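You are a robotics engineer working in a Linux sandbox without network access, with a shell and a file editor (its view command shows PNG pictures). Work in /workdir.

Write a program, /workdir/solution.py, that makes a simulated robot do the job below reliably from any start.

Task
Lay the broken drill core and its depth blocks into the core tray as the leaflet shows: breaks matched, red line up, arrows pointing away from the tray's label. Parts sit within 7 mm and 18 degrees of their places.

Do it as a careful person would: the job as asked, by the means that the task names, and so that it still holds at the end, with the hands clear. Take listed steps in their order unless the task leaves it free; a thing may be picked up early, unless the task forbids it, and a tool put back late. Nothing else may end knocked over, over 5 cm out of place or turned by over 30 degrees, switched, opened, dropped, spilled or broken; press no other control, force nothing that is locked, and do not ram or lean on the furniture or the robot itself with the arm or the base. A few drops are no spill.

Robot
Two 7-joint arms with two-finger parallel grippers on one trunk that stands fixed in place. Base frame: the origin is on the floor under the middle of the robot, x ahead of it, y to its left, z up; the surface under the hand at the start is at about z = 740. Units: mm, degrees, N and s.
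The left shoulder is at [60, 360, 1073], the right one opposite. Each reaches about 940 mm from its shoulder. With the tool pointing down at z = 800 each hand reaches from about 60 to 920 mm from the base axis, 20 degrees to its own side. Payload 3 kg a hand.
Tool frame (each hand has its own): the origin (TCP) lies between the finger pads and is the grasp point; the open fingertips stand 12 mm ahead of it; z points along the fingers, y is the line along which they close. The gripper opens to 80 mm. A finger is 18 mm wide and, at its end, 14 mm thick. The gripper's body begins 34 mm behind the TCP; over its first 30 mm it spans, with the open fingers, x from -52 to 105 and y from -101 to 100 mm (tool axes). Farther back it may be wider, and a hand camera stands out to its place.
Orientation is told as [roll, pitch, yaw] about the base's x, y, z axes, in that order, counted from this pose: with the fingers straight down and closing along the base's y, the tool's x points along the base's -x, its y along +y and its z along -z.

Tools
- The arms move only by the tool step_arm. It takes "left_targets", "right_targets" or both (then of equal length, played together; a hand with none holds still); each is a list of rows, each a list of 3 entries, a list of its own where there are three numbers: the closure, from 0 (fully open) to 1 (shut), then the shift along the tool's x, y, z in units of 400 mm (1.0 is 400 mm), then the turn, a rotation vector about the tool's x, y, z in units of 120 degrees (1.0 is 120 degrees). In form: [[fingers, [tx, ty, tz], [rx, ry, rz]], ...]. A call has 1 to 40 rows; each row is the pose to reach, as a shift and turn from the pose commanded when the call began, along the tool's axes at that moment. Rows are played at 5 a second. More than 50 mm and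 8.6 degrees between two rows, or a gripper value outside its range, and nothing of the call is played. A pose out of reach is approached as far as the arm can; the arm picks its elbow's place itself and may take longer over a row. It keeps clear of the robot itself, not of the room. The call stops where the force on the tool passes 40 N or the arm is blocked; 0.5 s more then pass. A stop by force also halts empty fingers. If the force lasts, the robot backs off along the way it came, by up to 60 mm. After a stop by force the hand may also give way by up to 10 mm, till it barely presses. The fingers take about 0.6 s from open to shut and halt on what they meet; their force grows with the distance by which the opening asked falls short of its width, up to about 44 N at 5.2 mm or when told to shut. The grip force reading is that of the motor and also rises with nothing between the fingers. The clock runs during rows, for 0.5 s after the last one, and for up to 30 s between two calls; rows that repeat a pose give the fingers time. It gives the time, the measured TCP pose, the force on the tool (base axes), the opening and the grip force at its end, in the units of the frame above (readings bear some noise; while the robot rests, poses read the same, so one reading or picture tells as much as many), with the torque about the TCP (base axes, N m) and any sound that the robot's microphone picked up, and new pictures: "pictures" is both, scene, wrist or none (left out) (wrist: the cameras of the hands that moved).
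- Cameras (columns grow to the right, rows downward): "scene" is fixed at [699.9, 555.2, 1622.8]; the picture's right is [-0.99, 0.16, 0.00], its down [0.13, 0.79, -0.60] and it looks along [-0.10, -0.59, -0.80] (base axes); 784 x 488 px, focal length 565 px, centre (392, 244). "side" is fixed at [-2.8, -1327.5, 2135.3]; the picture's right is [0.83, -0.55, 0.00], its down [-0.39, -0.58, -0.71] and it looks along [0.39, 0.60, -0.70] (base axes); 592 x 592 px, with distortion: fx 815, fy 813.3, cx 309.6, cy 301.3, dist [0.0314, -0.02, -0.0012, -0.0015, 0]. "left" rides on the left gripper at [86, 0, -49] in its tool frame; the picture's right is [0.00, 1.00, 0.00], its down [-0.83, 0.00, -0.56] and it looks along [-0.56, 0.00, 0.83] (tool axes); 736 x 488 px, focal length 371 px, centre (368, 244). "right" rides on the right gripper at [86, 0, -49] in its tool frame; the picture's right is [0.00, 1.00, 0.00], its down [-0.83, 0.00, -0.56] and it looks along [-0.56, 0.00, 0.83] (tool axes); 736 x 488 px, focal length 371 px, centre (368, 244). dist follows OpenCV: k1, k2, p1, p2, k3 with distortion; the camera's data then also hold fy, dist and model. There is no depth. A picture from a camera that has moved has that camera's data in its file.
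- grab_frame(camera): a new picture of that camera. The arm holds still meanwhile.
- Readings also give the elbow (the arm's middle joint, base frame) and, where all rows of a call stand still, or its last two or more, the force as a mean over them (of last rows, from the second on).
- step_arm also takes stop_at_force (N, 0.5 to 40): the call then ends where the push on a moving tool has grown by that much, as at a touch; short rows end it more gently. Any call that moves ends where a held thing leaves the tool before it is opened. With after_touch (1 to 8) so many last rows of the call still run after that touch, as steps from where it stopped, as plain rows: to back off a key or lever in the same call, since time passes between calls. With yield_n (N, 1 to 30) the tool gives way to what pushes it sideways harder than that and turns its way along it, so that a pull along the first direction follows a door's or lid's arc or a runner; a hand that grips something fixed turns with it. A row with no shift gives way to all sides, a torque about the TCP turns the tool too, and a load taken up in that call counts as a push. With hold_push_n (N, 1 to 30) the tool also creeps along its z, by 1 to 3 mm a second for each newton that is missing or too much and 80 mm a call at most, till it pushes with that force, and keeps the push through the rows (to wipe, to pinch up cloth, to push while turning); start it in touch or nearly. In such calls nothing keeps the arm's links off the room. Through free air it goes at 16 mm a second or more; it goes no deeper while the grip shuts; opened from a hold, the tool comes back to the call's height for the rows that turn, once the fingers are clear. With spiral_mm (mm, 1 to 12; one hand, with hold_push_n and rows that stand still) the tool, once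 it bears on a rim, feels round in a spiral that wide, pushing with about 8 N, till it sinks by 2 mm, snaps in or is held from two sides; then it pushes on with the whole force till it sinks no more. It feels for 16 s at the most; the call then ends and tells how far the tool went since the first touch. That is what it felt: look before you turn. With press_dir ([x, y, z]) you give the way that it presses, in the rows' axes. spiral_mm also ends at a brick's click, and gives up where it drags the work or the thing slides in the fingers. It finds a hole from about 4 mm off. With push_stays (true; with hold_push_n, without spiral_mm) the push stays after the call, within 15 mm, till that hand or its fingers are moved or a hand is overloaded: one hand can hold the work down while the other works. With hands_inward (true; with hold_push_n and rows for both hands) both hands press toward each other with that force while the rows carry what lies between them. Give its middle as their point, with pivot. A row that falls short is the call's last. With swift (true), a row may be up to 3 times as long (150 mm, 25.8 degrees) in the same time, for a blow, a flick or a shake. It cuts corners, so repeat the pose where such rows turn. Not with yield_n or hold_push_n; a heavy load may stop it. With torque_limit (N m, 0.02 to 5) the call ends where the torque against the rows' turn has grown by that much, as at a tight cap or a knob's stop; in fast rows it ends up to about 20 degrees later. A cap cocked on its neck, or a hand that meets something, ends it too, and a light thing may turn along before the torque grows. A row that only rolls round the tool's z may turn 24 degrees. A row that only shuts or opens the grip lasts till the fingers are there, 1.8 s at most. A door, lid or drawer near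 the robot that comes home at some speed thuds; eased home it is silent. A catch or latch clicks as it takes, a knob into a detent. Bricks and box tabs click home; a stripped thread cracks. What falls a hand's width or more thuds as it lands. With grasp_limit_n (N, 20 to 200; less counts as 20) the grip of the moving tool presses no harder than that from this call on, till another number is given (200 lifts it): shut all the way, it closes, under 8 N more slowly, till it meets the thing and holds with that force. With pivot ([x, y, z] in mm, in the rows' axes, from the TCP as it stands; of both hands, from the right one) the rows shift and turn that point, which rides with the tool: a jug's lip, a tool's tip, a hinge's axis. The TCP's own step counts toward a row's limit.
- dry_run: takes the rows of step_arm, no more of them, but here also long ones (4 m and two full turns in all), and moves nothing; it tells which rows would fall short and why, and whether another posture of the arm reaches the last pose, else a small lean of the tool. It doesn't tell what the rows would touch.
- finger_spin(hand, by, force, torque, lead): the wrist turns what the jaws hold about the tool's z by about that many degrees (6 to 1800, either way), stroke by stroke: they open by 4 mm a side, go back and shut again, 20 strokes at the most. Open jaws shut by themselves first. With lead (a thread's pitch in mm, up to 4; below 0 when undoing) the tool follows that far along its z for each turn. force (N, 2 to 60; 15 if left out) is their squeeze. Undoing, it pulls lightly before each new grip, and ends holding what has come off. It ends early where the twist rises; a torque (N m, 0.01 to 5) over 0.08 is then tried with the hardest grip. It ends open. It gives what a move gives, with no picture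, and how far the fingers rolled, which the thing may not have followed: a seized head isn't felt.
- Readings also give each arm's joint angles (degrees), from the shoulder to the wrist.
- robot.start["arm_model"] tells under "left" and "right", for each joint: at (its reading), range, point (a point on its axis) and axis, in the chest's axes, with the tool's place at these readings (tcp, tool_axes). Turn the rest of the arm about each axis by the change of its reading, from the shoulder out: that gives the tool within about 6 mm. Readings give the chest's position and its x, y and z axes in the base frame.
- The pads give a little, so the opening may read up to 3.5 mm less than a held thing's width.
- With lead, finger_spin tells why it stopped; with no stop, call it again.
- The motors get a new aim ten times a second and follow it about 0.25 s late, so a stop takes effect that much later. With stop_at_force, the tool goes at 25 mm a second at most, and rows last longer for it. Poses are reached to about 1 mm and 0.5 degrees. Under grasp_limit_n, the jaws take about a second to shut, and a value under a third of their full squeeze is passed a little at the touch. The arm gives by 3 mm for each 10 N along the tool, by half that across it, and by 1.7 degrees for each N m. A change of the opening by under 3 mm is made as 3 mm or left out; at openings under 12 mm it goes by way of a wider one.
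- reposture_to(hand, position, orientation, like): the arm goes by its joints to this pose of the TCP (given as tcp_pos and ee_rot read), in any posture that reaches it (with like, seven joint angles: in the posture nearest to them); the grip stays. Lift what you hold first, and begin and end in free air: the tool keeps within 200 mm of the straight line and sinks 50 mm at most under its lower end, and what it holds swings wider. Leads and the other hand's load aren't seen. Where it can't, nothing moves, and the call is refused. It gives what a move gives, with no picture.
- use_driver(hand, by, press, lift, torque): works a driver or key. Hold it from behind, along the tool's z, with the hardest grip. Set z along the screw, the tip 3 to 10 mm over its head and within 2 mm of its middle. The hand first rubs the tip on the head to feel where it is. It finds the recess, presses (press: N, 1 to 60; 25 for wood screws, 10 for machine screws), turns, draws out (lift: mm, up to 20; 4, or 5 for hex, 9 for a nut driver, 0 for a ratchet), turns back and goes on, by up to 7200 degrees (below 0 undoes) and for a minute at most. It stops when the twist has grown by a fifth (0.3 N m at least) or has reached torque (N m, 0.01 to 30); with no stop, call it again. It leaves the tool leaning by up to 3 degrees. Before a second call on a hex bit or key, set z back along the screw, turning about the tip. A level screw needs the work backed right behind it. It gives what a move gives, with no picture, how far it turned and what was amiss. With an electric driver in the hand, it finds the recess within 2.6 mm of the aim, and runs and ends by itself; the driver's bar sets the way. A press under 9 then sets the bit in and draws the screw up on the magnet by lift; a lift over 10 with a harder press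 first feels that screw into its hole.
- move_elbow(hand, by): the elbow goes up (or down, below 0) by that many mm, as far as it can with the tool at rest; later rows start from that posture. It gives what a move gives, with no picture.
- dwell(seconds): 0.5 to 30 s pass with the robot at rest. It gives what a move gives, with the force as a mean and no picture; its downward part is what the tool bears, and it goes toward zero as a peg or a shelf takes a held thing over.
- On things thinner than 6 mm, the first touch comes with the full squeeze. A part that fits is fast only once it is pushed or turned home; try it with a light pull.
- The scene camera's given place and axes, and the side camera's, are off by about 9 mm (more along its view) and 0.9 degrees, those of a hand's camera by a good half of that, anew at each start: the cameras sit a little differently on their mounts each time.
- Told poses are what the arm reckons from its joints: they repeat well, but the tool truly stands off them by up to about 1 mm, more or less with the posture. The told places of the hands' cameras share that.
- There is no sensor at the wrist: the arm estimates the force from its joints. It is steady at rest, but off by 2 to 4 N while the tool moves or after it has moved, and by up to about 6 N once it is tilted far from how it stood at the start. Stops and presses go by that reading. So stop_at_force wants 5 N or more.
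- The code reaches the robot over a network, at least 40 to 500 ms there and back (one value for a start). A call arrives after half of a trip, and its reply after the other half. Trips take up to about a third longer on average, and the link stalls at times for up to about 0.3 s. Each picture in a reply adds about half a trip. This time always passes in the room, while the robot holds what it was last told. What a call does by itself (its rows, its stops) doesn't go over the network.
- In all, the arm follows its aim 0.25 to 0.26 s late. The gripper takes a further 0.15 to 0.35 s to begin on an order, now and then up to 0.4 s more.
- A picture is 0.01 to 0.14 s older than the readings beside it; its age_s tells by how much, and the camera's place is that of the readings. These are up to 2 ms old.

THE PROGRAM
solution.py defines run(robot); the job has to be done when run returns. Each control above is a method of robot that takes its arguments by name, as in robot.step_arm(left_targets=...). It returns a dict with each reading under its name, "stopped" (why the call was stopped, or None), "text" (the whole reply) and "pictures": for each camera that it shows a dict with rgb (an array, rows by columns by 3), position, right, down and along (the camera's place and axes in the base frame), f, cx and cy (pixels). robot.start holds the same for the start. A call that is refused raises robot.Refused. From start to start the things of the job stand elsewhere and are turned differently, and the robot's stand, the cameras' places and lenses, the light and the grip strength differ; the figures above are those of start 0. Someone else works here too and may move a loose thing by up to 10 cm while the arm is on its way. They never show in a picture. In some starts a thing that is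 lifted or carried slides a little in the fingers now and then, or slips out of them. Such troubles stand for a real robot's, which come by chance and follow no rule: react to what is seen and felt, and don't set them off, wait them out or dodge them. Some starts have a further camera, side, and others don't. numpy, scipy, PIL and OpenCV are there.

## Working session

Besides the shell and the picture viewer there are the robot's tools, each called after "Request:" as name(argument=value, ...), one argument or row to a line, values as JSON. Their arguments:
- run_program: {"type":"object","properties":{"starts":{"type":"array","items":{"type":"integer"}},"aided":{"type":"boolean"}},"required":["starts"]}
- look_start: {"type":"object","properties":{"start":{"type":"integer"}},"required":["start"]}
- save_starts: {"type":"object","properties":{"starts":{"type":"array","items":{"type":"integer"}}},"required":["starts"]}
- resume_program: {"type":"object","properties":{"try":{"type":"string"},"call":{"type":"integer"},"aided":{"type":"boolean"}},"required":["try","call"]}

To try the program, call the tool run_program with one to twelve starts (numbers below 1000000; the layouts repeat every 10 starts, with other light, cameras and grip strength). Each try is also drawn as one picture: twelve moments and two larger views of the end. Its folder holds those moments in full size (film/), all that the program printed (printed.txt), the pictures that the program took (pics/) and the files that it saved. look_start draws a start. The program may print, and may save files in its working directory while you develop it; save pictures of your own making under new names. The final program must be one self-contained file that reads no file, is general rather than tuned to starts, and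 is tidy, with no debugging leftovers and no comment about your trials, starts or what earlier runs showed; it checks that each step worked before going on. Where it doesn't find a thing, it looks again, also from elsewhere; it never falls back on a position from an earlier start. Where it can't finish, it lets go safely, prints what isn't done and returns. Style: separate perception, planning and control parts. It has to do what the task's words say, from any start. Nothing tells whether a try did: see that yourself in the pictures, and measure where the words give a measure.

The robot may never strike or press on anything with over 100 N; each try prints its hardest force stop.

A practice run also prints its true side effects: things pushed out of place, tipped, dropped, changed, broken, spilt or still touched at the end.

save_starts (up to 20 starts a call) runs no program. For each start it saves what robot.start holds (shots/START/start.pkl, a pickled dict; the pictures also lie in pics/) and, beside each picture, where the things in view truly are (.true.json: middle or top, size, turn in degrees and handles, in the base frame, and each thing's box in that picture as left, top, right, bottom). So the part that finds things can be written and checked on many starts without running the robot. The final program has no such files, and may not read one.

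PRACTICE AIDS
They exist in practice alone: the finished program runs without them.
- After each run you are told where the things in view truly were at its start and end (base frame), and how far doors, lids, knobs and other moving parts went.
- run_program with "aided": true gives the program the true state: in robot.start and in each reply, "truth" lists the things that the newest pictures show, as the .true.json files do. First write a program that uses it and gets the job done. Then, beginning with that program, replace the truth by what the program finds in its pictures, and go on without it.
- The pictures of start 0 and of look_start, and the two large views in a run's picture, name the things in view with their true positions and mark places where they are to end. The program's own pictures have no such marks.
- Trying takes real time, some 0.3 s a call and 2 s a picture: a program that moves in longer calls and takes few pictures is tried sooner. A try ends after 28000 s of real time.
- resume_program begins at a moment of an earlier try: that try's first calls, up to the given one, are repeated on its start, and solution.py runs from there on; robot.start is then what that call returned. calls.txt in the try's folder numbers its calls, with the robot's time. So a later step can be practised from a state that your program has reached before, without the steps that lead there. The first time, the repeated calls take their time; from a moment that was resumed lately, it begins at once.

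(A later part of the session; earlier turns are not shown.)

```bash
cd /workdir && cat src/b_percept.py src/c_find.py
```

```text
# ======================================================================================
# Perception: pictures and colours
# ======================================================================================

# log(red / green), log(blue / green) and log brightness, less the table's: mean, then spread.
# Things that take on their surroundings' tint in shade have a second entry for that.
COLOURS = {
    "table": [((-0.003, 0.005, 0.05), (0.018, 0.026, 0.25)), ((0.008, -0.015, -0.55), (0.017, 0.024, 0.3))],
    "pale": [((-0.052, 0.097, 0.2), (0.02, 0.028, 0.3)), ((-0.036, 0.066, -0.4), (0.02, 0.028, 0.25))],
    "tray": [((-0.166, 0.24, 0.15), (0.022, 0.028, 0.28)), ((-0.155, 0.235, -0.5), (0.03, 0.04, 0.3))],
    "wood": [((0.135, -0.105, -0.2), (0.032, 0.042, 0.3)), ((0.2, -0.18, -0.85), (0.05, 0.06, 0.35))],
    "laterite": [((0.41, -0.27, -0.45), (0.05, 0.07, 0.33)), ((0.37, -0.24, -1.25), (0.04, 0.06, 0.25))],
    "sandstone": [((0.077, -0.185, -0.12), (0.022, 0.032, 0.33))],
    "marl": [((-0.168, -0.04, -0.38), (0.03, 0.04, 0.35))],
    "basalt": [((-0.063, 0.178, -0.75), (0.028, 0.033, 0.3)), ((-0.01, 0.12, -1.5), (0.035, 0.04, 0.3))],
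    "granite": [((0.2, 0.06, -0.2), (0.04, 0.035, 0.33)), ((0.25, 0.0, -1.1), (0.035, 0.04, 0.35))],
    "yellow": [((0.125, -1.03, -0.2), (0.05, 0.25, 0.35))],
    "green": [((-0.65, -0.235, -0.55), (0.16, 0.07, 0.35))],
    "red": [((0.85, 0.06, -0.45), (0.17, 0.1, 0.35))],
}


def log_colours(rgb, blur):
    logs = np.log(cv2.GaussianBlur(rgb.astype(np.float32), (0, 0), blur) + 4)
    return np.dstack([logs[..., 0] - logs[..., 1], logs[..., 2] - logs[..., 1], logs.mean(axis=2)])


def likelihood(values, mean, spread):
    squares = np.square((values - np.float32(mean)) / np.float32(spread)) @ np.ones(3, np.float32)
    return np.exp(-0.5 * np.minimum(squares, 80)) / float(np.prod(spread))


def sample(image, pixels):
    """The image's values at pixel places given in any array shape; 0 outside it."""
    count = pixels.size // 2
    rows = np.zeros((count // 64 + 1, 64, 2), np.float32)
    rows.reshape(-1, 2)[:count] = pixels.reshape(-1, 2)
    values = cv2.remap(image, rows, None, cv2.INTER_LINEAR).reshape((-1,) + image.shape[2:])
    return values[:count].reshape(pixels.shape[:-1] + image.shape[2:])


def packed(shares):
    """An image of values from 0 to 1 in little memory."""
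    return zlib.compress((shares * 50).round().astype(np.uint8), 1)


def unpacked(data):
    return np.frombuffer(zlib.decompress(data), np.uint8) / np.float32(50)


class Camera:
    """What is learnt of a hand camera: how it sits off its told pose, and how the table looks in it."""

    def __init__(self):
        self.mount, self.table_colour = pose(), None


class Picture:
    """A hand camera's picture. covers are the corner sets of what rides with the hand and blocks the view."""

    def __init__(self, shot, camera, covers):
        self.rgb, self.camera, self.covers = shot["rgb"], camera, covers
        self.focal, self.centre = shot["f"], np.array([shot["cx"], shot["cy"]]) - 0.5
        self.told = pose(shot["position"])
        self.told[:3, :3] = Rotation.from_matrix(
            np.column_stack([shot["right"], shot["down"], shot["along"]])).as_matrix()
        self.locate()

    def locate(self):
        """Takes over the camera's calibration."""
        self.pose = self.told @ self.camera.mount
        self.eye = self.pose[:3, 3]
        self.open = 1 - cv2.dilate(self.mask(self.covers), np.ones((9, 9)))

    def cover(self, corners):
        self.covers.append(corners)
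        self.locate()

    def project(self, points):
        seen = local(self.pose, points)
        pixels = self.focal * seen[..., :2] / np.maximum(seen[..., 2:], 1.0) + self.centre
        return np.where(seen[..., 2:] > 0, pixels, 1e3 * seen[..., :2]).clip(-2e4, 2e4)

    def mask(self, corner_sets):
        """1 where any of these convex bodies shows."""
        image = np.zeros(self.rgb.shape[:2], np.float32)
        for corners in corner_sets:
            if (local(self.pose, corners)[:, 2] > 0).all():
                cv2.fillConvexPoly(image, cv2.convexHull(self.project(corners).round().astype(np.int32)), 1)
        return image

    def shows(self, points):
        return sample(self.open, self.project(points)) > 0.99

    @functools.lru_cache(maxsize=4)
    def colours(self):
        return log_colours(self.rgb, 0.6) * np.float32([3, 3, 1])

    def maps(self):
        """The packed maps of how likely each pixel is to show each colour, or any ground that parts lie on."""
        values = log_colours(self.rgb, 1.0) - np.float32(self.camera.table_colour)
        odds = {name: sum(likelihood(values, *entry) for entry in entries) for name, entries in COLOURS.items()}
        total = sum(odds.values()) + 0.3
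        odds["ground"] = odds["table"] + odds["wood"] + odds["tray"]
        return {name: packed(odd / total) for name, odd in odds.items()}

    def share(self, colour):
        return unpacked(self.maps[colour]).reshape(self.open.shape)

    def body(self, shape):
        """For each pixel, how likely it is to show a thing like this, with its red mark if it has one."""
        key = "marked " + shape.colour if len(shape.mark_edges) else shape.colour
        if key not in self.maps:
            own = self.share(shape.colour)
            marked = own + np.minimum(self.share("red"), cv2.dilate(own, np.ones((51, 51))))
            self.maps[key] = packed(cv2.morphologyEx(marked, cv2.MORPH_CLOSE, np.ones((7, 7))))
        return self.share(key)


def seen_share(pictures, images, points):
    """The mean of the images at these points, over the pictures that show them."""
    total = count = 0.0
    for picture, image in zip(pictures, images):
        pixels = picture.project(points)
        weight = sample(picture.open, pixels)
        total, count = total + weight * sample(image, pixels), count + weight
    return total / np.maximum(count, 0.5)


# ======================================================================================
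# Perception: fitting a shape to the edges in pictures
# ======================================================================================

Edges = namedtuple("Edges", "points normals targets weights")
Fit = namedtuple("Fit", "pose score count")
NO_FIT, score_of = Fit(None, 0.0, 0), operator.attrgetter("score")
RAY_STEPS = np.r_[-40:-5:6, -3, -1.5, 1.5, 3, 5:30:3, 30:110:6]


def find_edges(picture, shape, frame, others, reach):
    """For each visible point on the shape's edges, the likeliest edge within reach pixels of it."""
    eye = local(frame, picture.eye)
    rows = np.concatenate([shape.edges(eye), shape.mark_edges])
    painted = np.arange(len(rows)) >= len(rows) - len(shape.mark_edges)
    keep = picture.shows(apply(frame, rows[:, 0])) & ~(painted & (unit(eye - rows[:, 0])[:, 2] < 0.2))
    rows, painted = rows[keep], painted[keep]
    rays = rows[:, None, 0] + unit(eye - rows[:, 0])[:, None] * RAY_STEPS[:, None]
    inside = shape.distance(rays, 1.0) < -0.15
    crease = inside[:, RAY_STEPS < 0].any(axis=1)
    keep = ~inside[:, RAY_STEPS > 0].any(axis=1)
    ahead = apply(frame, rays[:, RAY_STEPS > 0])
    for other in others:
        keep &= other.distance(ahead, 1.0).min(axis=1) > 0.1
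    if keep.sum() < 5:
        return None
    rows, painted, crease = rows[keep], painted[keep, None], crease[keep, None]

    pixels = picture.project(apply(frame, rows[:, 0]))
    along, outward = (picture.project(apply(frame, rows[:, 0] + 0.2 * rows[:, i])) - pixels for i in (1, 2))
    along = unit(along)
    normals = along[:, ::-1] * [1, -1]
    normals *= np.where((normals * outward).sum(axis=1) < 0, -1, 1)[:, None]
    offsets = np.arange(-round(reach) - 3, round(reach) + 3.1, 0.5)
    lines = pixels[:, None] + normals[:, None] * offsets[:, None]
    strips = np.stack([lines + step * along[:, None] for step in (-1.5, 0, 1.5)])
    colours, body, red, shown = (sample(image, strips).mean(axis=0) for image in (
        picture.colours(), picture.body(shape), picture.share("red"), picture.open))

    before, after = slice(1, -11), slice(11, -1)
    expected = np.where(painted, (0.15 + red[:, 3:-9]) * (1 - red[:, after]),
                        np.where(crease, (0.1 + body[:, before]) * body[:, after],
                                 (0.1 + body[:, before]) * (1 - 0.75 * body[:, after])))
    step = colours[:, 8:-4] - colours[:, 4:-8]
    strength = np.where(painted, np.maximum(-step[..., 0], 0), norm(step))
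    if len(shape.mark_edges):
        strength *= np.where(crease & ~painted, 1 - np.maximum(red[:, 3:-9], red[:, 9:-3]), 1)
    offsets = offsets[6:-6]
    merit = expected * np.tanh(strength / 0.2) * np.exp(-0.5 * (offsets / reach) ** 2)
    merit *= (np.minimum(shown[:, before], shown[:, after]) > 0.99) & (strength > 0.04)
    peaks = (strength[:, 1:-1] >= strength[:, :-2]) & (strength[:, 1:-1] > strength[:, 2:])
    merit = merit[:, 1:-1] * peaks
    best = merit.argmax(axis=1) + 1
    low, top, high = (strength[np.arange(len(best)), best + i] for i in (-1, 0, 1))
    found = offsets[best] + np.clip(0.25 * (high - low) / np.maximum(2 * top - low - high, 1e-6), -0.25, 0.25)
    return Edges(rows[:, 0], normals, pixels + normals * found[:, None], np.minimum(3 * merit.max(axis=1), 1))


def edge_errors(picture, frame, edges):
    """The edges' errors in pixels, and how they grow with a step of the shape and of the camera's mount."""
    points = apply(frame, edges.points)
    errors = ((picture.project(points) - edges.targets) * edges.normals).sum(axis=1)
    seen = local(picture.pose, points)
    slope = np.column_stack([edges.normals, -(edges.normals * seen[:, :2]).sum(axis=1) / seen[:, 2]])
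    slope *= picture.focal / seen[:, 2:]
    in_base = slope @ picture.pose[:3, :3].T
    return (errors, np.hstack([in_base, np.radians(np.cross(points - frame[:3, 3], in_base))]),
            -np.hstack([slope, np.radians(np.cross(seen, slope))]))


def fit(pictures, shape, guess, others=(), reaches=(5, 3, 1.5, 1), slack=(10, 10, 10, 20, 20, 20), axes=None,
        cameras=()):
    """Moves a shape from a guess until its edges lie on those in the pictures.

    reaches are the search widths of the rounds in mm. slack is how far the guess may be off, along and
    about its own axes or the given ones. The mounts of the given cameras are adjusted along with the shape.
    """
    frame, score, count = guess, 0.0, 0
    others = [other for other in others if other.distance(guess[None, :3, 3], 200)[0] < norm(shape.high) + 110]
    own_axes = np.kron(np.eye(2), (guess if axes is None else axes)[:3, :3].T) / np.array(slack)[:, None]
    for reach in reaches:
        found = []
        for picture in pictures:
            pixels = max(2.0, reach * picture.focal / norm(picture.eye - frame[:3, 3]))
            edges = find_edges(picture, shape, frame, others, pixels)
            if edges:
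                found.append((picture, edges, pixels))
        if not found:
            return Fit(guess, 0.0, 0)
        for tolerance in (1.0, 0.5, 0.3):
            matrix = np.zeros((6 + 6 * len(cameras),) * 2)
            vector = np.zeros(len(matrix))
            matrix[:6, :6] = own_axes.T @ own_axes
            vector[:6] = matrix[:6, :6] @ np.r_[(frame - guess)[:3, 3], turn_of(frame @ inverse(guess))]
            for i, camera in enumerate(cameras):
                span, firmness = slice(6 + 6 * i, 12 + 6 * i), 1 / np.square([5, 5, 8, 0.6, 0.6, 0.6])
                matrix[span, span] = np.diag(firmness)
                vector[span] = firmness * np.r_[camera.mount[:3, 3], turn_of(camera.mount)]
            hits = []
            for picture, edges, pixels in found:
                errors, by_shape, by_mount = edge_errors(picture, frame, edges)
                slopes = np.hstack([by_shape] + [by_mount * (camera is picture.camera) for camera in cameras])
                weights = 0.3 * edges.weights / (1 + (errors / (tolerance * pixels)) ** 2) ** 2
                matrix += slopes.T @ (weights[:, None] * slopes)
                vector += slopes.T @ (weights * errors)
                hits.append(edges.weights * (np.abs(errors) < 0.6 * pixels))
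            change = -np.linalg.solve(matrix, vector).reshape(-1, 2, 3)
            frame = moved(frame, *change[0])
            for camera, step in zip(cameras, change[1:]):
                camera.mount = camera.mount @ moved(pose(), *step)
            for picture in pictures if cameras else ():
                picture.locate()
            score, count = np.concatenate(hits).mean(), sum(map(len, hits))
    return Fit(frame, score, count)


# ======================================================================================
# Perception: finding things
# ======================================================================================

CELL = 4.0
GROUND = grid(np.arange(380, 1040, CELL), np.arange(-1000, 760, CELL), [0])[:, :, 0]


def usual_table_colour(pictures, height):
    """The table's colour in a camera: that which best explains the commonest colours in its pictures."""
    points = GROUND[::2, ::2].reshape(-1, 3) + height * Z
    colours = np.concatenate([sample(log_colours(picture.rgb, 1.5), picture.project(points))[picture.shows(points)]
                              for picture in pictures])
    tints, casts = cKDTree(colours[:, :2]), grid(np.arange(-0.1, 0.3, 0.01), np.arange(-0.4, 0, 0.01)).reshape(-1, 2)
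    counts = [tints.query_ball_point(casts + COLOURS[name][0][0][:2], 0.025, return_length=True)
              for name in ("table", "pale", "tray", "wood")]
    middle = casts[np.sqrt(counts).sum(axis=0).argmax()]
    for _ in range(3):
        middle = np.median(colours[tints.query_ball_point(middle[:2], 0.03)], axis=0)
    return middle


def ground_map(pictures, colour, height):
    """How much of a colour the pictures show at each cell of a level plane."""
    return seen_share(pictures, [picture.share(colour) for picture in pictures], GROUND + height * Z)


def peaks_of(scores, least, apart):
    """The cells of a map's peaks, best first."""
    scores = scores.copy()
    while scores.max() > least:
        cell = np.unravel_index(scores.argmax(), scores.shape)
        yield cell
        scores[norm(GROUND - GROUND[cell]) < apart] = least


def board_guesses(pictures, shape, height):
    """For each flat thing like the tray that may lie on the table, its rough poses at four quarter turns."""
    shares = ground_map(pictures, shape.colour, height + 14) - ground_map(pictures, "table", height + 14)
    cells = grid(*[np.arange(-54, 55) * CELL] * 2, [0])[:, :, 0]
    scores = []
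    for yaw in range(0, 180, 2):
        outside = (np.abs(local(pose(yaw=yaw), cells)) - shape.high)[..., :2].max(axis=-1) - 6
        weights = np.clip(-outside / CELL, -1, 1) * np.clip((24 - outside) / CELL, 0, 1)
        scores.append(cv2.filter2D(shares, -1, weights / weights.clip(0).sum()))
    scores = np.array(scores)
    for peak in peaks_of(scores.max(axis=0), 0.45, 200):
        near = norm(GROUND - GROUND[peak]) < 40
        yaws = 2 * scores[:, peak[0], peak[1]].argmax() + np.arange(0, 360, 90)
        yield [pose(GROUND[near][scores[yaw % 180 // 2][near].argmax()] + height * Z, yaw) for yaw in yaws]


def spots_like(pictures, shape, height):
    """Places where the pictures show a patch of a part's colour amid the table, a rack or the tray."""
    radii = norm(grid(*[np.arange(-17, 18) * CELL] * 2))
    disc, ring = np.exp(-0.5 * (radii / 11) ** 2), (radii > 45) & (radii < 68)
    points, scores = GROUND + (height + 20) * Z, 0.0
    for picture in pictures:
        pixels = picture.project(points)
        shown = sample(picture.open, pixels) * (unit(picture.eye - points)[..., 2] > 0.42)
        own = shown * sample(picture.body(shape), pixels)
        seen, around, ground = (cv2.filter2D(image, -1, ring / ring.sum())
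                                for image in (shown, own, shown * sample(picture.share("ground"), pixels)))
        seen = np.maximum(seen, 0.3)
        patch = cv2.filter2D(own, -1, disc / disc.sum()) - around / seen
        scores = np.maximum(scores, patch * np.minimum(2 * ground / seen, 1))
    return [points[cell] for cell in itertools.islice(peaks_of(scores, 0.4, 45), 24)]


def overlap(pictures, shape, frame, scale=1.0, neighbours=()):
    """The area of a shape's outline in the pictures, less its neighbours', and how much of it has its colour."""
    bodies = [apply(frame, shape.corners * scale)] + [apply(other.pose, other.shape.corners) for other in neighbours]
    total = np.zeros(2)
    for picture in pictures:
        outlines = [cv2.convexHull((8 * picture.project(corners)).astype(np.int32))[:, 0] for corners in bodies]
        low, high = (outlines[0].min(axis=0) // 8).clip(0), (outlines[0].max(axis=0) // 8 + 2).clip(0)
        window = np.s_[low[1]:high[1], low[0]:high[0]]
        if picture.open[window].size:
            mask = np.zeros_like(picture.open[window])
            for outline in outlines:
                cv2.fillConvexPoly(mask, outline - 8 * low, int(outline is outlines[0]), shift=3)
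            mask *= picture.open[window]
            pixel = local(picture.pose, frame[:3, 3])[2] / picture.focal
            total += np.array([mask.sum(), (mask * picture.body(shape)[window]).sum()]) * pixel ** 2
    return total / len(pictures)


def contrast(pictures, shape, frame, others=()):
    """How much more of a shape's colour lies within its outline than just outside it, from 0 to 1."""
    neighbours = [other for other in others if isinstance(other, Part) and norm((other.pose - frame)[:3, 3]) < 100]
    inner = overlap(pictures, shape, frame, 1.0, neighbours)
    outer = overlap(pictures, shape, frame, 1 + 8 / shape.high, neighbours) - inner
    return inner[1] / max(inner[0], 200) - outer[1] / max(outer[0], 200)


def match_outline(pictures, shape, frames):
    """Takes the best of some poses, and shifts and turns it until it covers the most of the shape's colour."""
    def gain(frame):
        return overlap(pictures, shape, frame) @ [-0.5, 1]

    best = max(frames, key=gain)
    most = gain(best)
    axes = [X, Y] + [unit(picture.eye - best[:3, 3]) for picture in pictures[:-1]]
    for size in (8, 4, 2):
        steps = [(sign * size * axis, None) for axis in axes for sign in (1, -1)]
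        steps += [(0, sign * 2 * size * Z) for sign in (1, -1)]
        for _ in range(6):
            before = most
            for step in steps:
                trial = moved(best, *step)
                if (value := gain(trial)) > most:
                    best, most = trial, value
            if most == before:
                break
    return best


def match_mark(pictures, shape, frame):
    """Rolls a core's pose until its mark lies on the red in the pictures, or is out of sight if they show none."""
    frames = frame @ np.array([pose((x, 0, 0), roll=roll) for roll in range(-180, 180, 3) for x in (-3, 0, 3)])
    points, scores = apply(frames, shape.mark), 0.0
    for picture in pictures:
        plain = picture.camera.table_colour[0] + COLOURS[shape.colour][0][0][0]
        redness = np.clip((picture.colours()[..., 0] / 3 - plain) / 0.4, 0, 1) * picture.body(shape)
        facing = (unit(picture.eye - frames[:, :3, 3]) * frames[:, :3, 2]).sum(axis=1)
        scores += np.clip(2 * facing, 0, 1) * sample(picture.open * (redness - 0.25), picture.project(points)).mean(1)
        scores -= 0.01 * facing
    return frames[scores.argmax()]


def best_views(pictures, shape, spot):
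    """Up to three pictures from different places that show a patch of the shape's colour well."""
    def worth(picture):
        middle, around = (picture.project(spot + size * np.array([X, -X, Y, -Y])) for size in (10, 40))
        own = (sample(picture.body(shape), middle) * sample(picture.open, middle)).mean()
        return (own * (0.2 + sample(picture.open, around).mean()) / norm(picture.eye - spot)) ** 2 * (picture.eye - spot)[2]

    views = []
    for picture in sorted(pictures, key=worth, reverse=True):
        if all(norm(picture.eye - view.eye) > 60 and worth(picture) > 0.15 * worth(view) for view in views):
            views.append(picture)
    return views[:3]


def seen_through(picture, shape, frame):
    """The share of a part's top through which the picture shows the ground; near 0 if the part is there."""
    points = apply(frame, 0.75 * shape.skin)
    pixels = picture.project(points[points[:, 2] >= np.percentile(points[:, 2], 70)])
    shown, ground, own = (sample(image, pixels) for image in (picture.open, picture.share("ground"), picture.body(shape)))
    return (shown * np.minimum(ground, 1 - own)).mean()


def fit_part(views, shape, guess, others, **options):
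    """Like fit, with a score that also weighs the part's colour and how much of it is in view."""
    frame, score, count = fit(views, shape, guess, others, **options)
    shown = max(view.shows(apply(frame, shape.skin)).mean() for view in views)
    return Fit(frame, score * max(contrast(views, shape, frame, others), 0) * np.clip(2 * shown - 0.6, 0, 1), count)


def print_seen(picture, shape, frame):
    """How plainly a block shows its four digits where it should, from 0 to 1."""
    eye = unit(local(frame, picture.eye))
    points = grid([np.sign(eye[0]) * shape.high[0]], np.arange(-13.5, 14), [2.5, 6.5, 8, 9.5, 11, 12.5, 16.5])
    levels = sample(picture.colours()[..., 2], picture.project(apply(frame, points))).reshape(4, 7, -1).mean(axis=1)
    darkness = np.minimum(levels[:, 0], levels[:, -1]) - levels[:, 1:-1].mean(axis=1)
    return np.clip(darkness.min() / 0.08, 0, 1) * (abs(eye[0]) > 0.2)


def rough_poses(views, shape, spot, attitudes):
    """The poses in which a part's outline matches the patch of colour at a spot."""
    guesses = [match_outline(views, shape, [pose(spot, yaw) @ moved(rest, -20 * Z) for yaw in range(0, 360, 20)])
               for rest in attitudes]
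    guesses = [guess for guess in guesses if contrast(views, shape, guess) > 0.4]
    if isinstance(shape, Core):
        guesses = [match_mark(views, shape, guess @ pose(yaw=yaw)) for guess in guesses for yaw in (0, 180)]
        guesses = [match_mark(views, shape, match_outline(views, shape, [guess])) for guess in guesses]
    return guesses


def stereo_points(first, second, known):
    """Points on the textured surfaces in two pictures taken side by side, but for those on known convex bodies."""
    right = unit(second.eye - first.eye)
    down = unit(np.cross(first.pose[:3, 2], right))
    pixels = grid(*map(np.arange, first.open.shape))[..., ::-1] - first.centre
    rays = pixels @ [right, down] + first.focal * np.cross(right, down)
    greys = [sample(cv2.GaussianBlur(picture.rgb[..., 1], (0, 0), 0.8), picture.project(picture.eye + rays))
             for picture in (first, second)]
    matcher = cv2.StereoSGBM_create(0, 128, 5, 200, 800, disp12MaxDiff=1, uniquenessRatio=20,
                                    speckleWindowSize=150, speckleRange=1)
    disparity = matcher.compute(*(np.pad(grey, ((0, 0), (128, 0))) for grey in greys))[:, 128:] / 16
    textured = np.abs(cv2.Sobel(cv2.GaussianBlur(np.log(greys[0] + np.float32(30)), (0, 0), 1), -1, 1, 0)) > 0.12
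    keep = textured & (800 * disparity > first.focal * norm(second.eye - first.eye))
    points = first.eye + rays[keep] * norm(second.eye - first.eye) / disparity[keep][:, None]
    points = points[::len(points) // 30000 + 1]
    colours = [sample(picture.colours(), picture.project(points)) for picture in (first, second)]
    shown = [sample(cv2.erode(picture.open - picture.mask(known), np.ones((25, 25))), picture.project(points))
             for picture in (first, second)]
    return points[(np.minimum(*shown) > 0.99) & (norm(colours[0] - colours[1]) < 0.2)]


def vacant(pictures, points):
    """Which points are in free air for sure, as a picture shows the table or a rack through them."""
    result = np.zeros(points.shape[:-1], bool)
    for picture in pictures:
        ground = cv2.erode(picture.open * (picture.share("table") + picture.share("wood")), np.ones((7, 7)))
        result |= sample(ground, picture.project(points)) > 0.8
    return result


def find_leaflet(pictures, tray):
    """The leaflet's stand: the sloping plane beyond the tray on which all pictures agree about the print; or None."""
    def plane(step):
        return pose(tray[:3, 3] + (step[0], 0, 80), step[1] - 90, 0, LEAFLET_SLOPE)

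    def accord(step):
        points, details = apply(plane(step), patch), []
        for picture, grey in zip(pictures, greys):
            pixels = picture.project(points)
            slopes = cv2.Sobel(cv2.GaussianBlur(sample(grey, pixels), (0, 0), 1.5), -1, 0, 1)
            details.append(np.tanh(4.5 * slopes) * cv2.erode(sample(picture.open, pixels), np.ones((7, 7))))
        return np.square(sum(details)).sum() / (np.square(details).sum() + 1e-6)

    patch = grid(np.arange(-150, 150, 3), np.arange(-60, 60, 3), [0])[:, :, 0]
    greys = [cv2.GaussianBlur(picture.colours()[..., 2], (0, 0), 1.5) for picture in pictures]
    steps = grid(np.arange(130, 290, 4), np.arange(-20, 21, 4)).reshape(-1, 2)
    accords = [accord(step) for step in steps]
    if max(accords) < 1.5 * np.median(accords):
        return None
    frame = plane(max(steps[np.argmax(accords)] + grid(*[np.arange(-3, 4)] * 2).reshape(-1, 2), key=accord))
    frame = frame @ pose((0, (tray[2, 3] - frame[2, 3]) / frame[2, 1], 0))
    along = np.arange(-450, 450, 2)
    runs = ndimage.label(vacant(pictures, apply(frame, grid(along, np.arange(24, 120, 3), [0]))).mean((1, 2)) < 0.6)[0]
    along = along[runs == runs[len(runs) // 2]]
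    return Thing(leaflet_stand(along[[0, -1]]), frame @ pose(roll=-LEAFLET_SLOPE))
```

```bash
cd /workdir && cat dev.py src/debug.py src/chaos.py mk.sh lg.sh ed.py pv.py t28.py t23.py; ls runs; ls runs/016_start25 | head
```

```text
import os
os.environ['OMP_NUM_THREADS']='1';os.environ['OPENBLAS_NUM_THREADS']='1'
import glob,pickle,re,time,sys
from mont import mont,save
for f in sorted(glob.glob('/workdir/src/[a-z]_*.py')): exec(compile(open(f).read(),f,'exec'))
np.set_printoptions(precision=2,suppress=True,linewidth=170)
TR={0:(715,-259),1:(765,-59),2:(715,-109),3:(765,-159),4:(715,-109),5:(715,-259),6:(715,-159),7:(715,-159),8:(715,-59),9:(715,-59)}
def toolof(o,side):
    r,p,y=o[side+'_ee_rot'];return pose(o[side+'_tcp_pos'],y,p,r)@np.diag([-1.,1,-1,1])
def fingers(gap):
    out=[]
    for s in(1,-1):
        out.append(np.array([(x,s*(gap/2+y),z) for x in(-9.5,9.5) for y,z in((0,12.5),(14,12.5),(0,-7),(16,-7))]))
        out.append(np.array([(x,s*(gap/2+y),z) for x in(-11,11) for y,z in((9,-6),(17,-6),(14,-34),(28,-30))]))
    return out
def picof(o,cams,side=None):
    side=side or o['side'];T=toolof(o,side)
    return Picture(o['pictures'][side],cams[side],[apply(T,c) for c in fingers(o[side+'_finger_gap'])])
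def draw(p,items,im=None,others=(),g=1.3,s=1):
    if im is None: im=cv2.resize(np.clip(p.rgb*g,0,255).astype(np.uint8),None,fx=s,fy=s,interpolation=cv2.INTER_CUBIC)
    for sh,T in items:
        e=find_edges(p,sh,T,[o for o in others if o.pose is not T],3)
        if e is None: continue
        for a,w in zip(p.project(apply(T,e.points)),e.weights):
            u,v=((a+.5)*s-.5).round().astype(int);im[max(v,0):v+min(s,2),max(u,0):u+min(s,2)]=(0,255,0) if w>.5 else (255,0,255)
    return im
def load(f):
    d=pickle.load(open(f,'rb'));l,r,T=pickle.load(open(f.replace('out.pkl','cal.pkl'),'rb'))
    cams={k:Camera() for k in('left','right')};cams['left'].__dict__.update(l);cams['right'].__dict__.update(r)
    P=[picof(o,cams) for o in d['out'] if o['tag']!='finger']
    return P,T,TRUTH(int(re.search(r'start(\d+)',f)[1])),cams
def TRUTH(s):
    import json
    T={}
    for st in (s%10,s%10+10):
        for f in sorted(glob.glob(f'/workdir/shots/{st}/pics/*.true.json')):
            for t in json.load(open(f))['things']: T.setdefault(t['name'],t)
    return T
SETS=[f.replace('cal.pkl','out.pkl') for f in sorted(glob.glob('/workdir/runs/00[56]_*/cal.pkl'))]
SH={n:s for _,r in LEAFLET for n,_,s in r}
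class Run:
    def __init__(s,name):
        s.dir=glob.glob(f'/workdir/runs/{name}*')[0] if '/' not in name else name
        s.d=pickle.load(open(s.dir+'/state.pkl','rb'));s.looks=s.d['looks'];s.start=int(re.search(r'start(\d+)',s.dir)[1])
        s.files=[f for f in sorted(glob.glob(s.dir+'/pics/*.png'),key=lambda f:int(os.path.basename(f).split('_')[0])) if '/000_' not in f]
        s.cams={k:Camera() for k in SIDES}
        for k in SIDES: s.cams[k].__dict__.update(s.d['cams'][k])
    def idx(s,n): return [l['n'] for l in s.looks].index(n)
    def pic(s,i):
        l=s.looks[i];return Picture(dict(l['shot'],rgb=np.ascontiguousarray(cv2.imread(s.files[i])[...,::-1])),s.cams[l['side']],list(l['covers']))
    def scene(s,i=None):
        v=s.d['survey'];d=v if i is None else s.looks[i]['scene']
        S=Scene();S.tray.pose=d['tray'];S.height=v['tray'][2,3];S.racks=[Thing(RACK,r) for r in d['racks']];S.bare=v['bare'].copy();S.clutter=cKDTree(v['obst'])
        if v['leaflet']: S.leaflet=Thing(leaflet_stand(v['leaflet'][0]),v['leaflet'][1])
        for p,T,h in zip(S.parts,d['parts'],d['held']):p.pose=T;p.held=h
        S.find_outline();return S
def part_of(S,name): return [p for p in S.parts if p.name.startswith(name)][0]
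def mapim(S):
    O=S.clutter.data;pts=O[np.argsort(O[:,2])];im=cv2.resize(np.dstack([S.bare*70]*3).astype(np.uint8),None,fx=2,fy=2,interpolation=0)
    for t in S.solids(): cv2.polylines(im,[cv2.convexHull(((apply(t.pose,t.shape.corners)[:,1::-1]-[-1000,380])/2).astype(np.int32))],True,(255,255,255))
    col=cv2.applyColorMap(np.clip((pts[:,2]-720)*.8,0,255).astype(np.uint8),cv2.COLORMAP_TURBO)[:,0,::-1]
    for q,k in zip(((pts[:,:2]-[380,-1000])/2).astype(int),col):
        if q.min()>=0: im[q[0]:q[0]+2,q[1]:q[1]+2]=k
    return im
def crop(v,items,c,others=(),h=120,mm=45,body=True):
    s=h/(mm*v.focal/norm(v.eye-c));u,w=v.project(c)
    M=np.array([[s,0,h-s*u],[0,s,h-s*w]])
    im=cv2.warpAffine(np.clip(v.rgb*1.3,0,255).astype(np.uint8),M,(2*h,2*h),flags=cv2.INTER_CUBIC)
    for sh,T in items:
        e=None if T is None else find_edges(v,sh,T,others,3)
        if e is None: continue
        for a,k in zip(v.project(apply(T,e.points)),e.weights):
            x,y=(M@np.r_[a,1]).round().astype(int)
            if min(x,y)>=0: im[y:y+2,x:x+2]=(0,255,0) if k>.5 else (255,0,255)
    if not body: return im
    b=cv2.warpAffine((v.body(items[0][0])*v.open*255).astype(np.uint8),M,(2*h,2*h))
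    return np.vstack([im,np.dstack([b]*3)])
def sheet(ims,k=6,f='v/a.png'):
    ims=list(ims);k=min(k,len(ims))
    while len(ims)%k: ims.append(ims[0]*0)
    cv2.imwrite(f,np.vstack([np.hstack(ims[i:i+k]) for i in range(0,len(ims),k)])[...,::-1])
def lab(im,t):
    im=np.ascontiguousarray(im);cv2.putText(im,t,(3,14),0,.45,(255,255,0),1);return im


import pickle,time,traceback,copy
np.set_printoptions(precision=1,suppress=True,linewidth=200)
_LOG=open('log.txt','w');_S=dict(clock=0,n=0,job=None,truth={},looks=[],t0=time.time())
def log(*a): print('%3d %5.0f'%(_S['n'],_S['clock']),*a,file=_LOG,flush=True)
def _d(T): return 'None' if T is None else '%s%s'%(T[:3,3],angles_of(T))
def _t(T): return '%s yaw %.0f tilt %.0f lean %.0f'%(T[:3,3],angles_of(T@FINGERS_DOWN)[0],np.degrees(np.arccos(-T[2,2].clip(-1,1))),np.degrees(np.arcsin(T[2,1])))
def _snap(S): return dict(tray=S.tray.pose,racks=[r.pose for r in S.racks],parts=[p.pose for p in S.parts],held=[p.held for p in S.parts])
class _Robot:
    def __init__(s,r): s.r,s.start,s.Refused=r,r.start,r.Refused
    def __getattr__(s,name):
        def call(**k):
            try: o=getattr(s.r,name)(**k)
            except s.Refused as e: log('   REFUSED',name,str(e)[:200]);raise
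            _S['n']+=1;_S['clock']=o.get('clock',_S['clock']);_S['last']=o
            if o.get('truth'): _S['truth']={t['name']:t for t in (o['truth']['things'] if isinstance(o['truth'],dict) else o['truth'])}
            _S.setdefault('all',{}).update(_S['truth'])
            extra=[l for l in o['text'].split('\n') if l and not l.startswith(('clock','left_','right_','chest','left joints','right joints','taken','stops so far','stopped'))]
            if extra or o['stopped']: log('   !',str(o['stopped'])[:90],str(extra)[:200])
            if _S['n']==1100: raise RuntimeError('dev cap on calls')
            return o
        return call
def _wrap(cls,name,after=None,before=None):
    f=getattr(cls,name)
    def g(self,*a,**k):
        b=before(self,*a) if before else None
        t=time.time();r=f(self,*a,**k);_S['dt']=time.time()-t;_S['b']=b
        if after: after(self,r,*a)
        return r
    setattr(cls,name,g)
def _err(part,T):
    t=_S['truth'].get(part.name)
    if t is None or T is None: return ''
    c=apply(T,(part.shape.low+part.shape.high)/2)
    return 'ERR %s %.0f'%(c-t['centre'],wrapped(2*(angles_of(T)[0]-t['yaw']))/2)+(' tilt %s'%t['tilt'] if t.get('tilt') else '')
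def _look(a,p):
    o=_S['last'];sh={k:v for k,v in o['pictures'][a.side].items() if k!='rgb'}
    _S['looks'].append(dict(n=_S['n'],side=a.side,tool=a.pose,gap=a.gap,shot=sh,covers=list(p.covers),scene=_snap(_S['job'].scene),truth=_S['truth']))
_wrap(Arm,'look',_look)
_wrap(Arm,'unwind',lambda a,r:(abs(_S['b'][2])>60 or abs(_S['last'][a.side+'_joint angles'][2])>20) and log('   unwind',a.side,_S['b'],_S['last'][a.side+'_joint angles']),lambda a:_S['last'][a.side+'_joint angles'])
_wrap(Arm,'follow',lambda a,r,path:r or log('   short',a.side,_t(a.pose),'aim',_t(path[-1])))
_wrap(Arm,'grip',lambda a,r,o:log('   grip',a.side[0],round(o),'gap',a.gap,_t(a.pose),'F',np.array(_S['last'][a.side+'_wrist_force'])))
def _survey(j,r,*a):
    S=j.scene;log('survey',r,_d(S.tray.pose),len(S.racks),'racks, leaflet',S.leaflet and (inverse(S.tray.pose)@S.leaflet.pose)[:3,3],'missing',[p.name for p in S.parts if p.pose is None],'%.0fs'%_S['dt'])
    if r: _S['survey']=dict(_snap(S),bare=S.bare.copy(),obst=S.clutter.data,leaflet=S.leaflet and (S.leaflet.shape.prisms[0].ends,S.leaflet.pose))
_wrap(Job,'survey',_survey)
_wrap(Job,'lay',before=lambda j,p:log('LAY',p.name,_d(p.pose)))
_wrap(Job,'search',lambda j,r,p:log('  SEARCHED',p.name,r))
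_wrap(Job,'inspect',before=lambda j:log('INSPECT'))
def _move(tag):
    def f(pl,m,*a):
        if not m.side: return log(' ',tag,'NO MOVE')
        if tag=='plan' or m.cost>8: log(' ',tag,m.part.name,m.side,'%.1f'%m.cost,'open %.0f lift %.1f'%(m.opening,m.lift),'GOAL' if pl.scene.misfit(m.part,m.end)[0]<1 else 'REST '+_d(m.end),'%.1fs'%_S['dt'])
    return f
for _n,_g in(('next_move','plan'),('refined','refined'),('release','release')): _wrap(Planner,_n,_move(_g))
_wrap(Planner,'route',lambda p,r,*a:(r is None or _S['dt']>2) and log('  route',r is not None,'%.1fs'%_S['dt'],_t(a[1]),'->',_t(a[2])))
def _measure(S,r,pic,p):
    near=S.misfit(p)[0]<25
    log('   measure',p.name,('PLACE '+_d(min((inverse(q)@p.pose for q in S.places(p)),key=lambda T:norm(turn_of(T))))) if near else _d(p.pose),_err(p,p.pose),'scores',np.array(_S['scores'])*10)
_wrap(Scene,'measure',_measure,lambda *a:_S.update(scores=[]))
for _n in('fit_lying','best_fit'): _wrap(Scene,_n,lambda S,r,*a:_S.setdefault('scores',[]).append(r.score))
_wrap(Scene,'measure_grasp',lambda S,r,pic,p,tool,g:log('   hold',_d(g@inverse(r)),_err(p,tool@inverse(r))))
_wrap(Scene,'check_tray',lambda S,r,pic:log('   tray',r,_d(S.tray.pose)))
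def _review(S,r,*a):
    for p,T in zip(S.parts,_S['rb']):
        if (T is None)!=(p.pose is None): log('   LOST' if p.pose is None else '   FOUND',p.name,_d(p.pose),_err(p,p.pose))
_wrap(Scene,'review',_review,lambda S,*a:_S.update(rb=[p.pose for p in S.parts]))
_wrap(Job,'__init__',lambda j,r,*a:_S.update(job=j))
_run=run
def run(robot):
    try: _run(_Robot(robot))
    except Exception: log(traceback.format_exc());raise
    finally:
        import resource
        j=_S['job'];log('END real %.0fs cpu %.0fs %d MB'%(time.time()-_S['t0'],time.process_time(),resource.getrusage(0).ru_maxrss/1024),'worst seen',np.max([j.scene.misfit(p) for p in j.scene.parts],axis=0),'true tilt',max([t.get('tilt',0) for t in _S['all'].values()]+[-1]))
        pickle.dump(dict(looks=_S['looks'],survey=_S.get('survey'),end=_snap(j.scene),cams={s:a.camera.__dict__ for s,a in j.arms.items()}),open('state.pkl','wb'))


_rng=np.random.default_rng(int(time.time()*1000)%2**31)
_go=Job.go
def _chaos(self,arm,goal,load=None):
    if load is not None and arm.holding and _rng.random()<CHAOS and _S.setdefault('drops',0)<10:
        path=self.planner.route(arm.side,arm.pose,goal,max(arm.opening,arm.gap),load)
        if path is not None and len(path)>4:
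            _S['drops']+=1
            k=_rng.integers(max(1,len(path)-12),len(path)-1)
            if arm.follow(path[:k+1]):
                arm.opening=min(arm.gap+6,80);arm.play(path[k:k+4]);arm.grip(0);log('  CHAOS drop',_t(arm.pose))
            return False
    return _go(self,arm,goal,load)
CHAOS=0.4
Job.go=_chaos
#!/usr/bin/env bash
cd /workdir; cat src/[a-z]_*.py "$@" > solution.py; python -m pyflakes solution.py 2>/dev/null | head; python -c "import ast;ast.parse(open('solution.py').read())"; wc -l solution.py
#!/usr/bin/env bash
# prints the unusual lines of a run's log
python3 - "$@" <<'P'
import sys,re,glob
for d in sys.argv[1:]:
  for f in sorted(glob.glob(f'/workdir/runs/{d}*/log.txt')):
    print('==',f.split('/')[-2])
    for l in open(f):
        l=l.rstrip();nums=[[float(x) for x in g.split()] for g in re.findall(r'\[([-\d. ]+)\]',l)]
        if ' grip ' in l or 'tray True' in l or ' LAY ' in l or ('SEARCHED' in l and 'True' in l): continue
        if ' hold ' in l and max(map(abs,nums[0]))<2.5 and max(map(abs,nums[1]))<6: continue
        if ' measure ' in l and 'None' not in l:
            ok=max(nums[-1])>5
            if 'PLACE' in l: ok&=max(map(abs,nums[0]))<2.6 and max(map(abs,nums[1]))<5
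            if 'ERR' in l: ok&=max(map(abs,nums[2]))<2
            if ok: continue
        if re.search(r' (plan|refined|release) ',l) and 'GOAL' in l and float(re.search(r' ([\d.]+) open',l)[1])<12: continue
        print(re.sub(r' +',' ',l).replace(' piece','').replace(' depth block','')[:170])
P
def sub(f,old,new,cnt=1):
    f='/workdir/src/'+f;s=open(f).read()
    assert s.count(old)==cnt,(f,old[:60],s.count(old))
    open(f,'w').write(s.replace(old,new))
def between(f,a,b,new):
    f='/workdir/src/'+f;s=open(f).read()
    assert s.count(a)==1,(f,a,s.count(a))
    i=s.index(a);j=s.index(b,i+1) if b else len(s)
    open(f,'w').write(s[:i]+new+s[j:])
from dev import *
ims=[];s=float(sys.argv[1])
for a in sys.argv[2:]:
    r,*ns=a.split(',');R=Run(r)
    for n in ns:
        i=min(range(len(R.looks)),key=lambda i:abs(R.looks[i]['n']-int(n)));im=cv2.resize(R.pic(i).rgb,None,fx=s,fy=s,interpolation=cv2.INTER_AREA)
        cv2.putText(im,str(R.looks[i]['n']),(5,20),0,.7,(255,255,0),2);ims.append(im)
k=min(len(ims),int(1250/ims[0].shape[1]))
while len(ims)%k: ims.append(ims[0]*0)
cv2.imwrite('v/a.png',np.vstack([np.hstack(ims[i:i+k]) for i in range(0,len(ims),k)])[...,::-1])
from dev import *
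R=Run('016_start25');i=R.idx(118);S=R.scene(i);p=part_of(S,'yellow');P=Planner(S)
part_of(S,'green').pose=None
print(p.pose,P.can_take(p),P.free_spots(p))
G=square_grasps(p.shape);up=pose((552,-232,760),180)
for side in SIDES:
  for yaw in (0,180):
    up=pose((552,-232,760),yaw)
    a,b=P.reach_costs(side,p.pose@G.tools),P.reach_costs(side,up@G.tools)
    for k in np.flatnonzero(((p.pose@G.tools)[:,2,2]<-.55)&((up@G.tools)[:,2,2]<-.55)):
        T,U=(p.pose@G.tools[k])[None],(up@G.tools[k])[None]
        print(side,yaw,G.tools[k][:3,3],G.tools[k][:3,0],'%.1f %.1f'%(a[k],b[k]),P.finger_room(T,G.openings[k],p),P.arm_room(side,T,p),P.finger_room(U,G.openings[k],p),P.arm_room(side,U,p))
  break
# offline: survey again, then plan every part's first move and its routes
from t21 import *
for name in sys.argv[1:]:
    print(name);R=Run(name)
    if R.d['survey']:
        S=R.scene(24);A=[R.pic(i) for i in range(20)]
        for p,T in zip(S.parts,R.d['survey']['parts']):
            if T is not None: p.pose=T
        S.find_clutter(zip(A[0:6:2],A[1:6:2]),A)
    else: R,S=survey(name,False)
    P=Planner(S);print(len(S.clutter.data));cv2.imwrite('v/m_%s.png'%name,mapim(S)[...,::-1])
    for p in S.parts:
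        if p.pose[0,3]>800 or abs(p.pose[1,3]-S.tray.pose[1,3])>340:
            t=time.time();m=P.next_move(p);dt=time.time()-t
            if not m.side: print('  NO MOVE',p.name,p.pose[:2,3])
            else:
                q=m.part;T=q.pose@m.grasp;home=tool_pose(np.multiply(HOME_PLACE,(1,SIDES[m.side],1)));r1=P.route(m.side,home,above(T,55),m.opening) is not None
                keep,q.pose=q.pose,None;r2=P.route(m.side,moved(T,55*Z),moved(m.end@m.grasp,55*Z),36,apply(inverse(m.grasp),q.shape.skin)) is not None;q.pose=keep
                if m.cost>10 or not(r1 and r2) or q is not p: print('  ',p.name,p.pose[:2,3],q is not p and q.name,'%.1f'%m.cost,m.opening,r1,r2,'%.0fs'%dt)
        p.pose=S.places(p)[0]
002_start0
003_start9
004_start2
004_start4
005_start1
005_start3
005_start5
006_start20
006_start22
006_start24
006_start26
006_start27
006_start28
006_start29
007_start2
008_start2
009_start2
010_start4
011_start4
012_start1
012_start4
012_start9
013_start1
014_start10
014_start12
014_start13
014_start15
014_start16
014_start17
014_start18
014_start19
015_start11
015_start15
015_start16
015_start17
015_start18
015_start19
016_start21
016_start23
016_start25
016_start9
calls.txt
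film
film.png
log.txt
pics
printed.txt
solution.py
state.pkl
```

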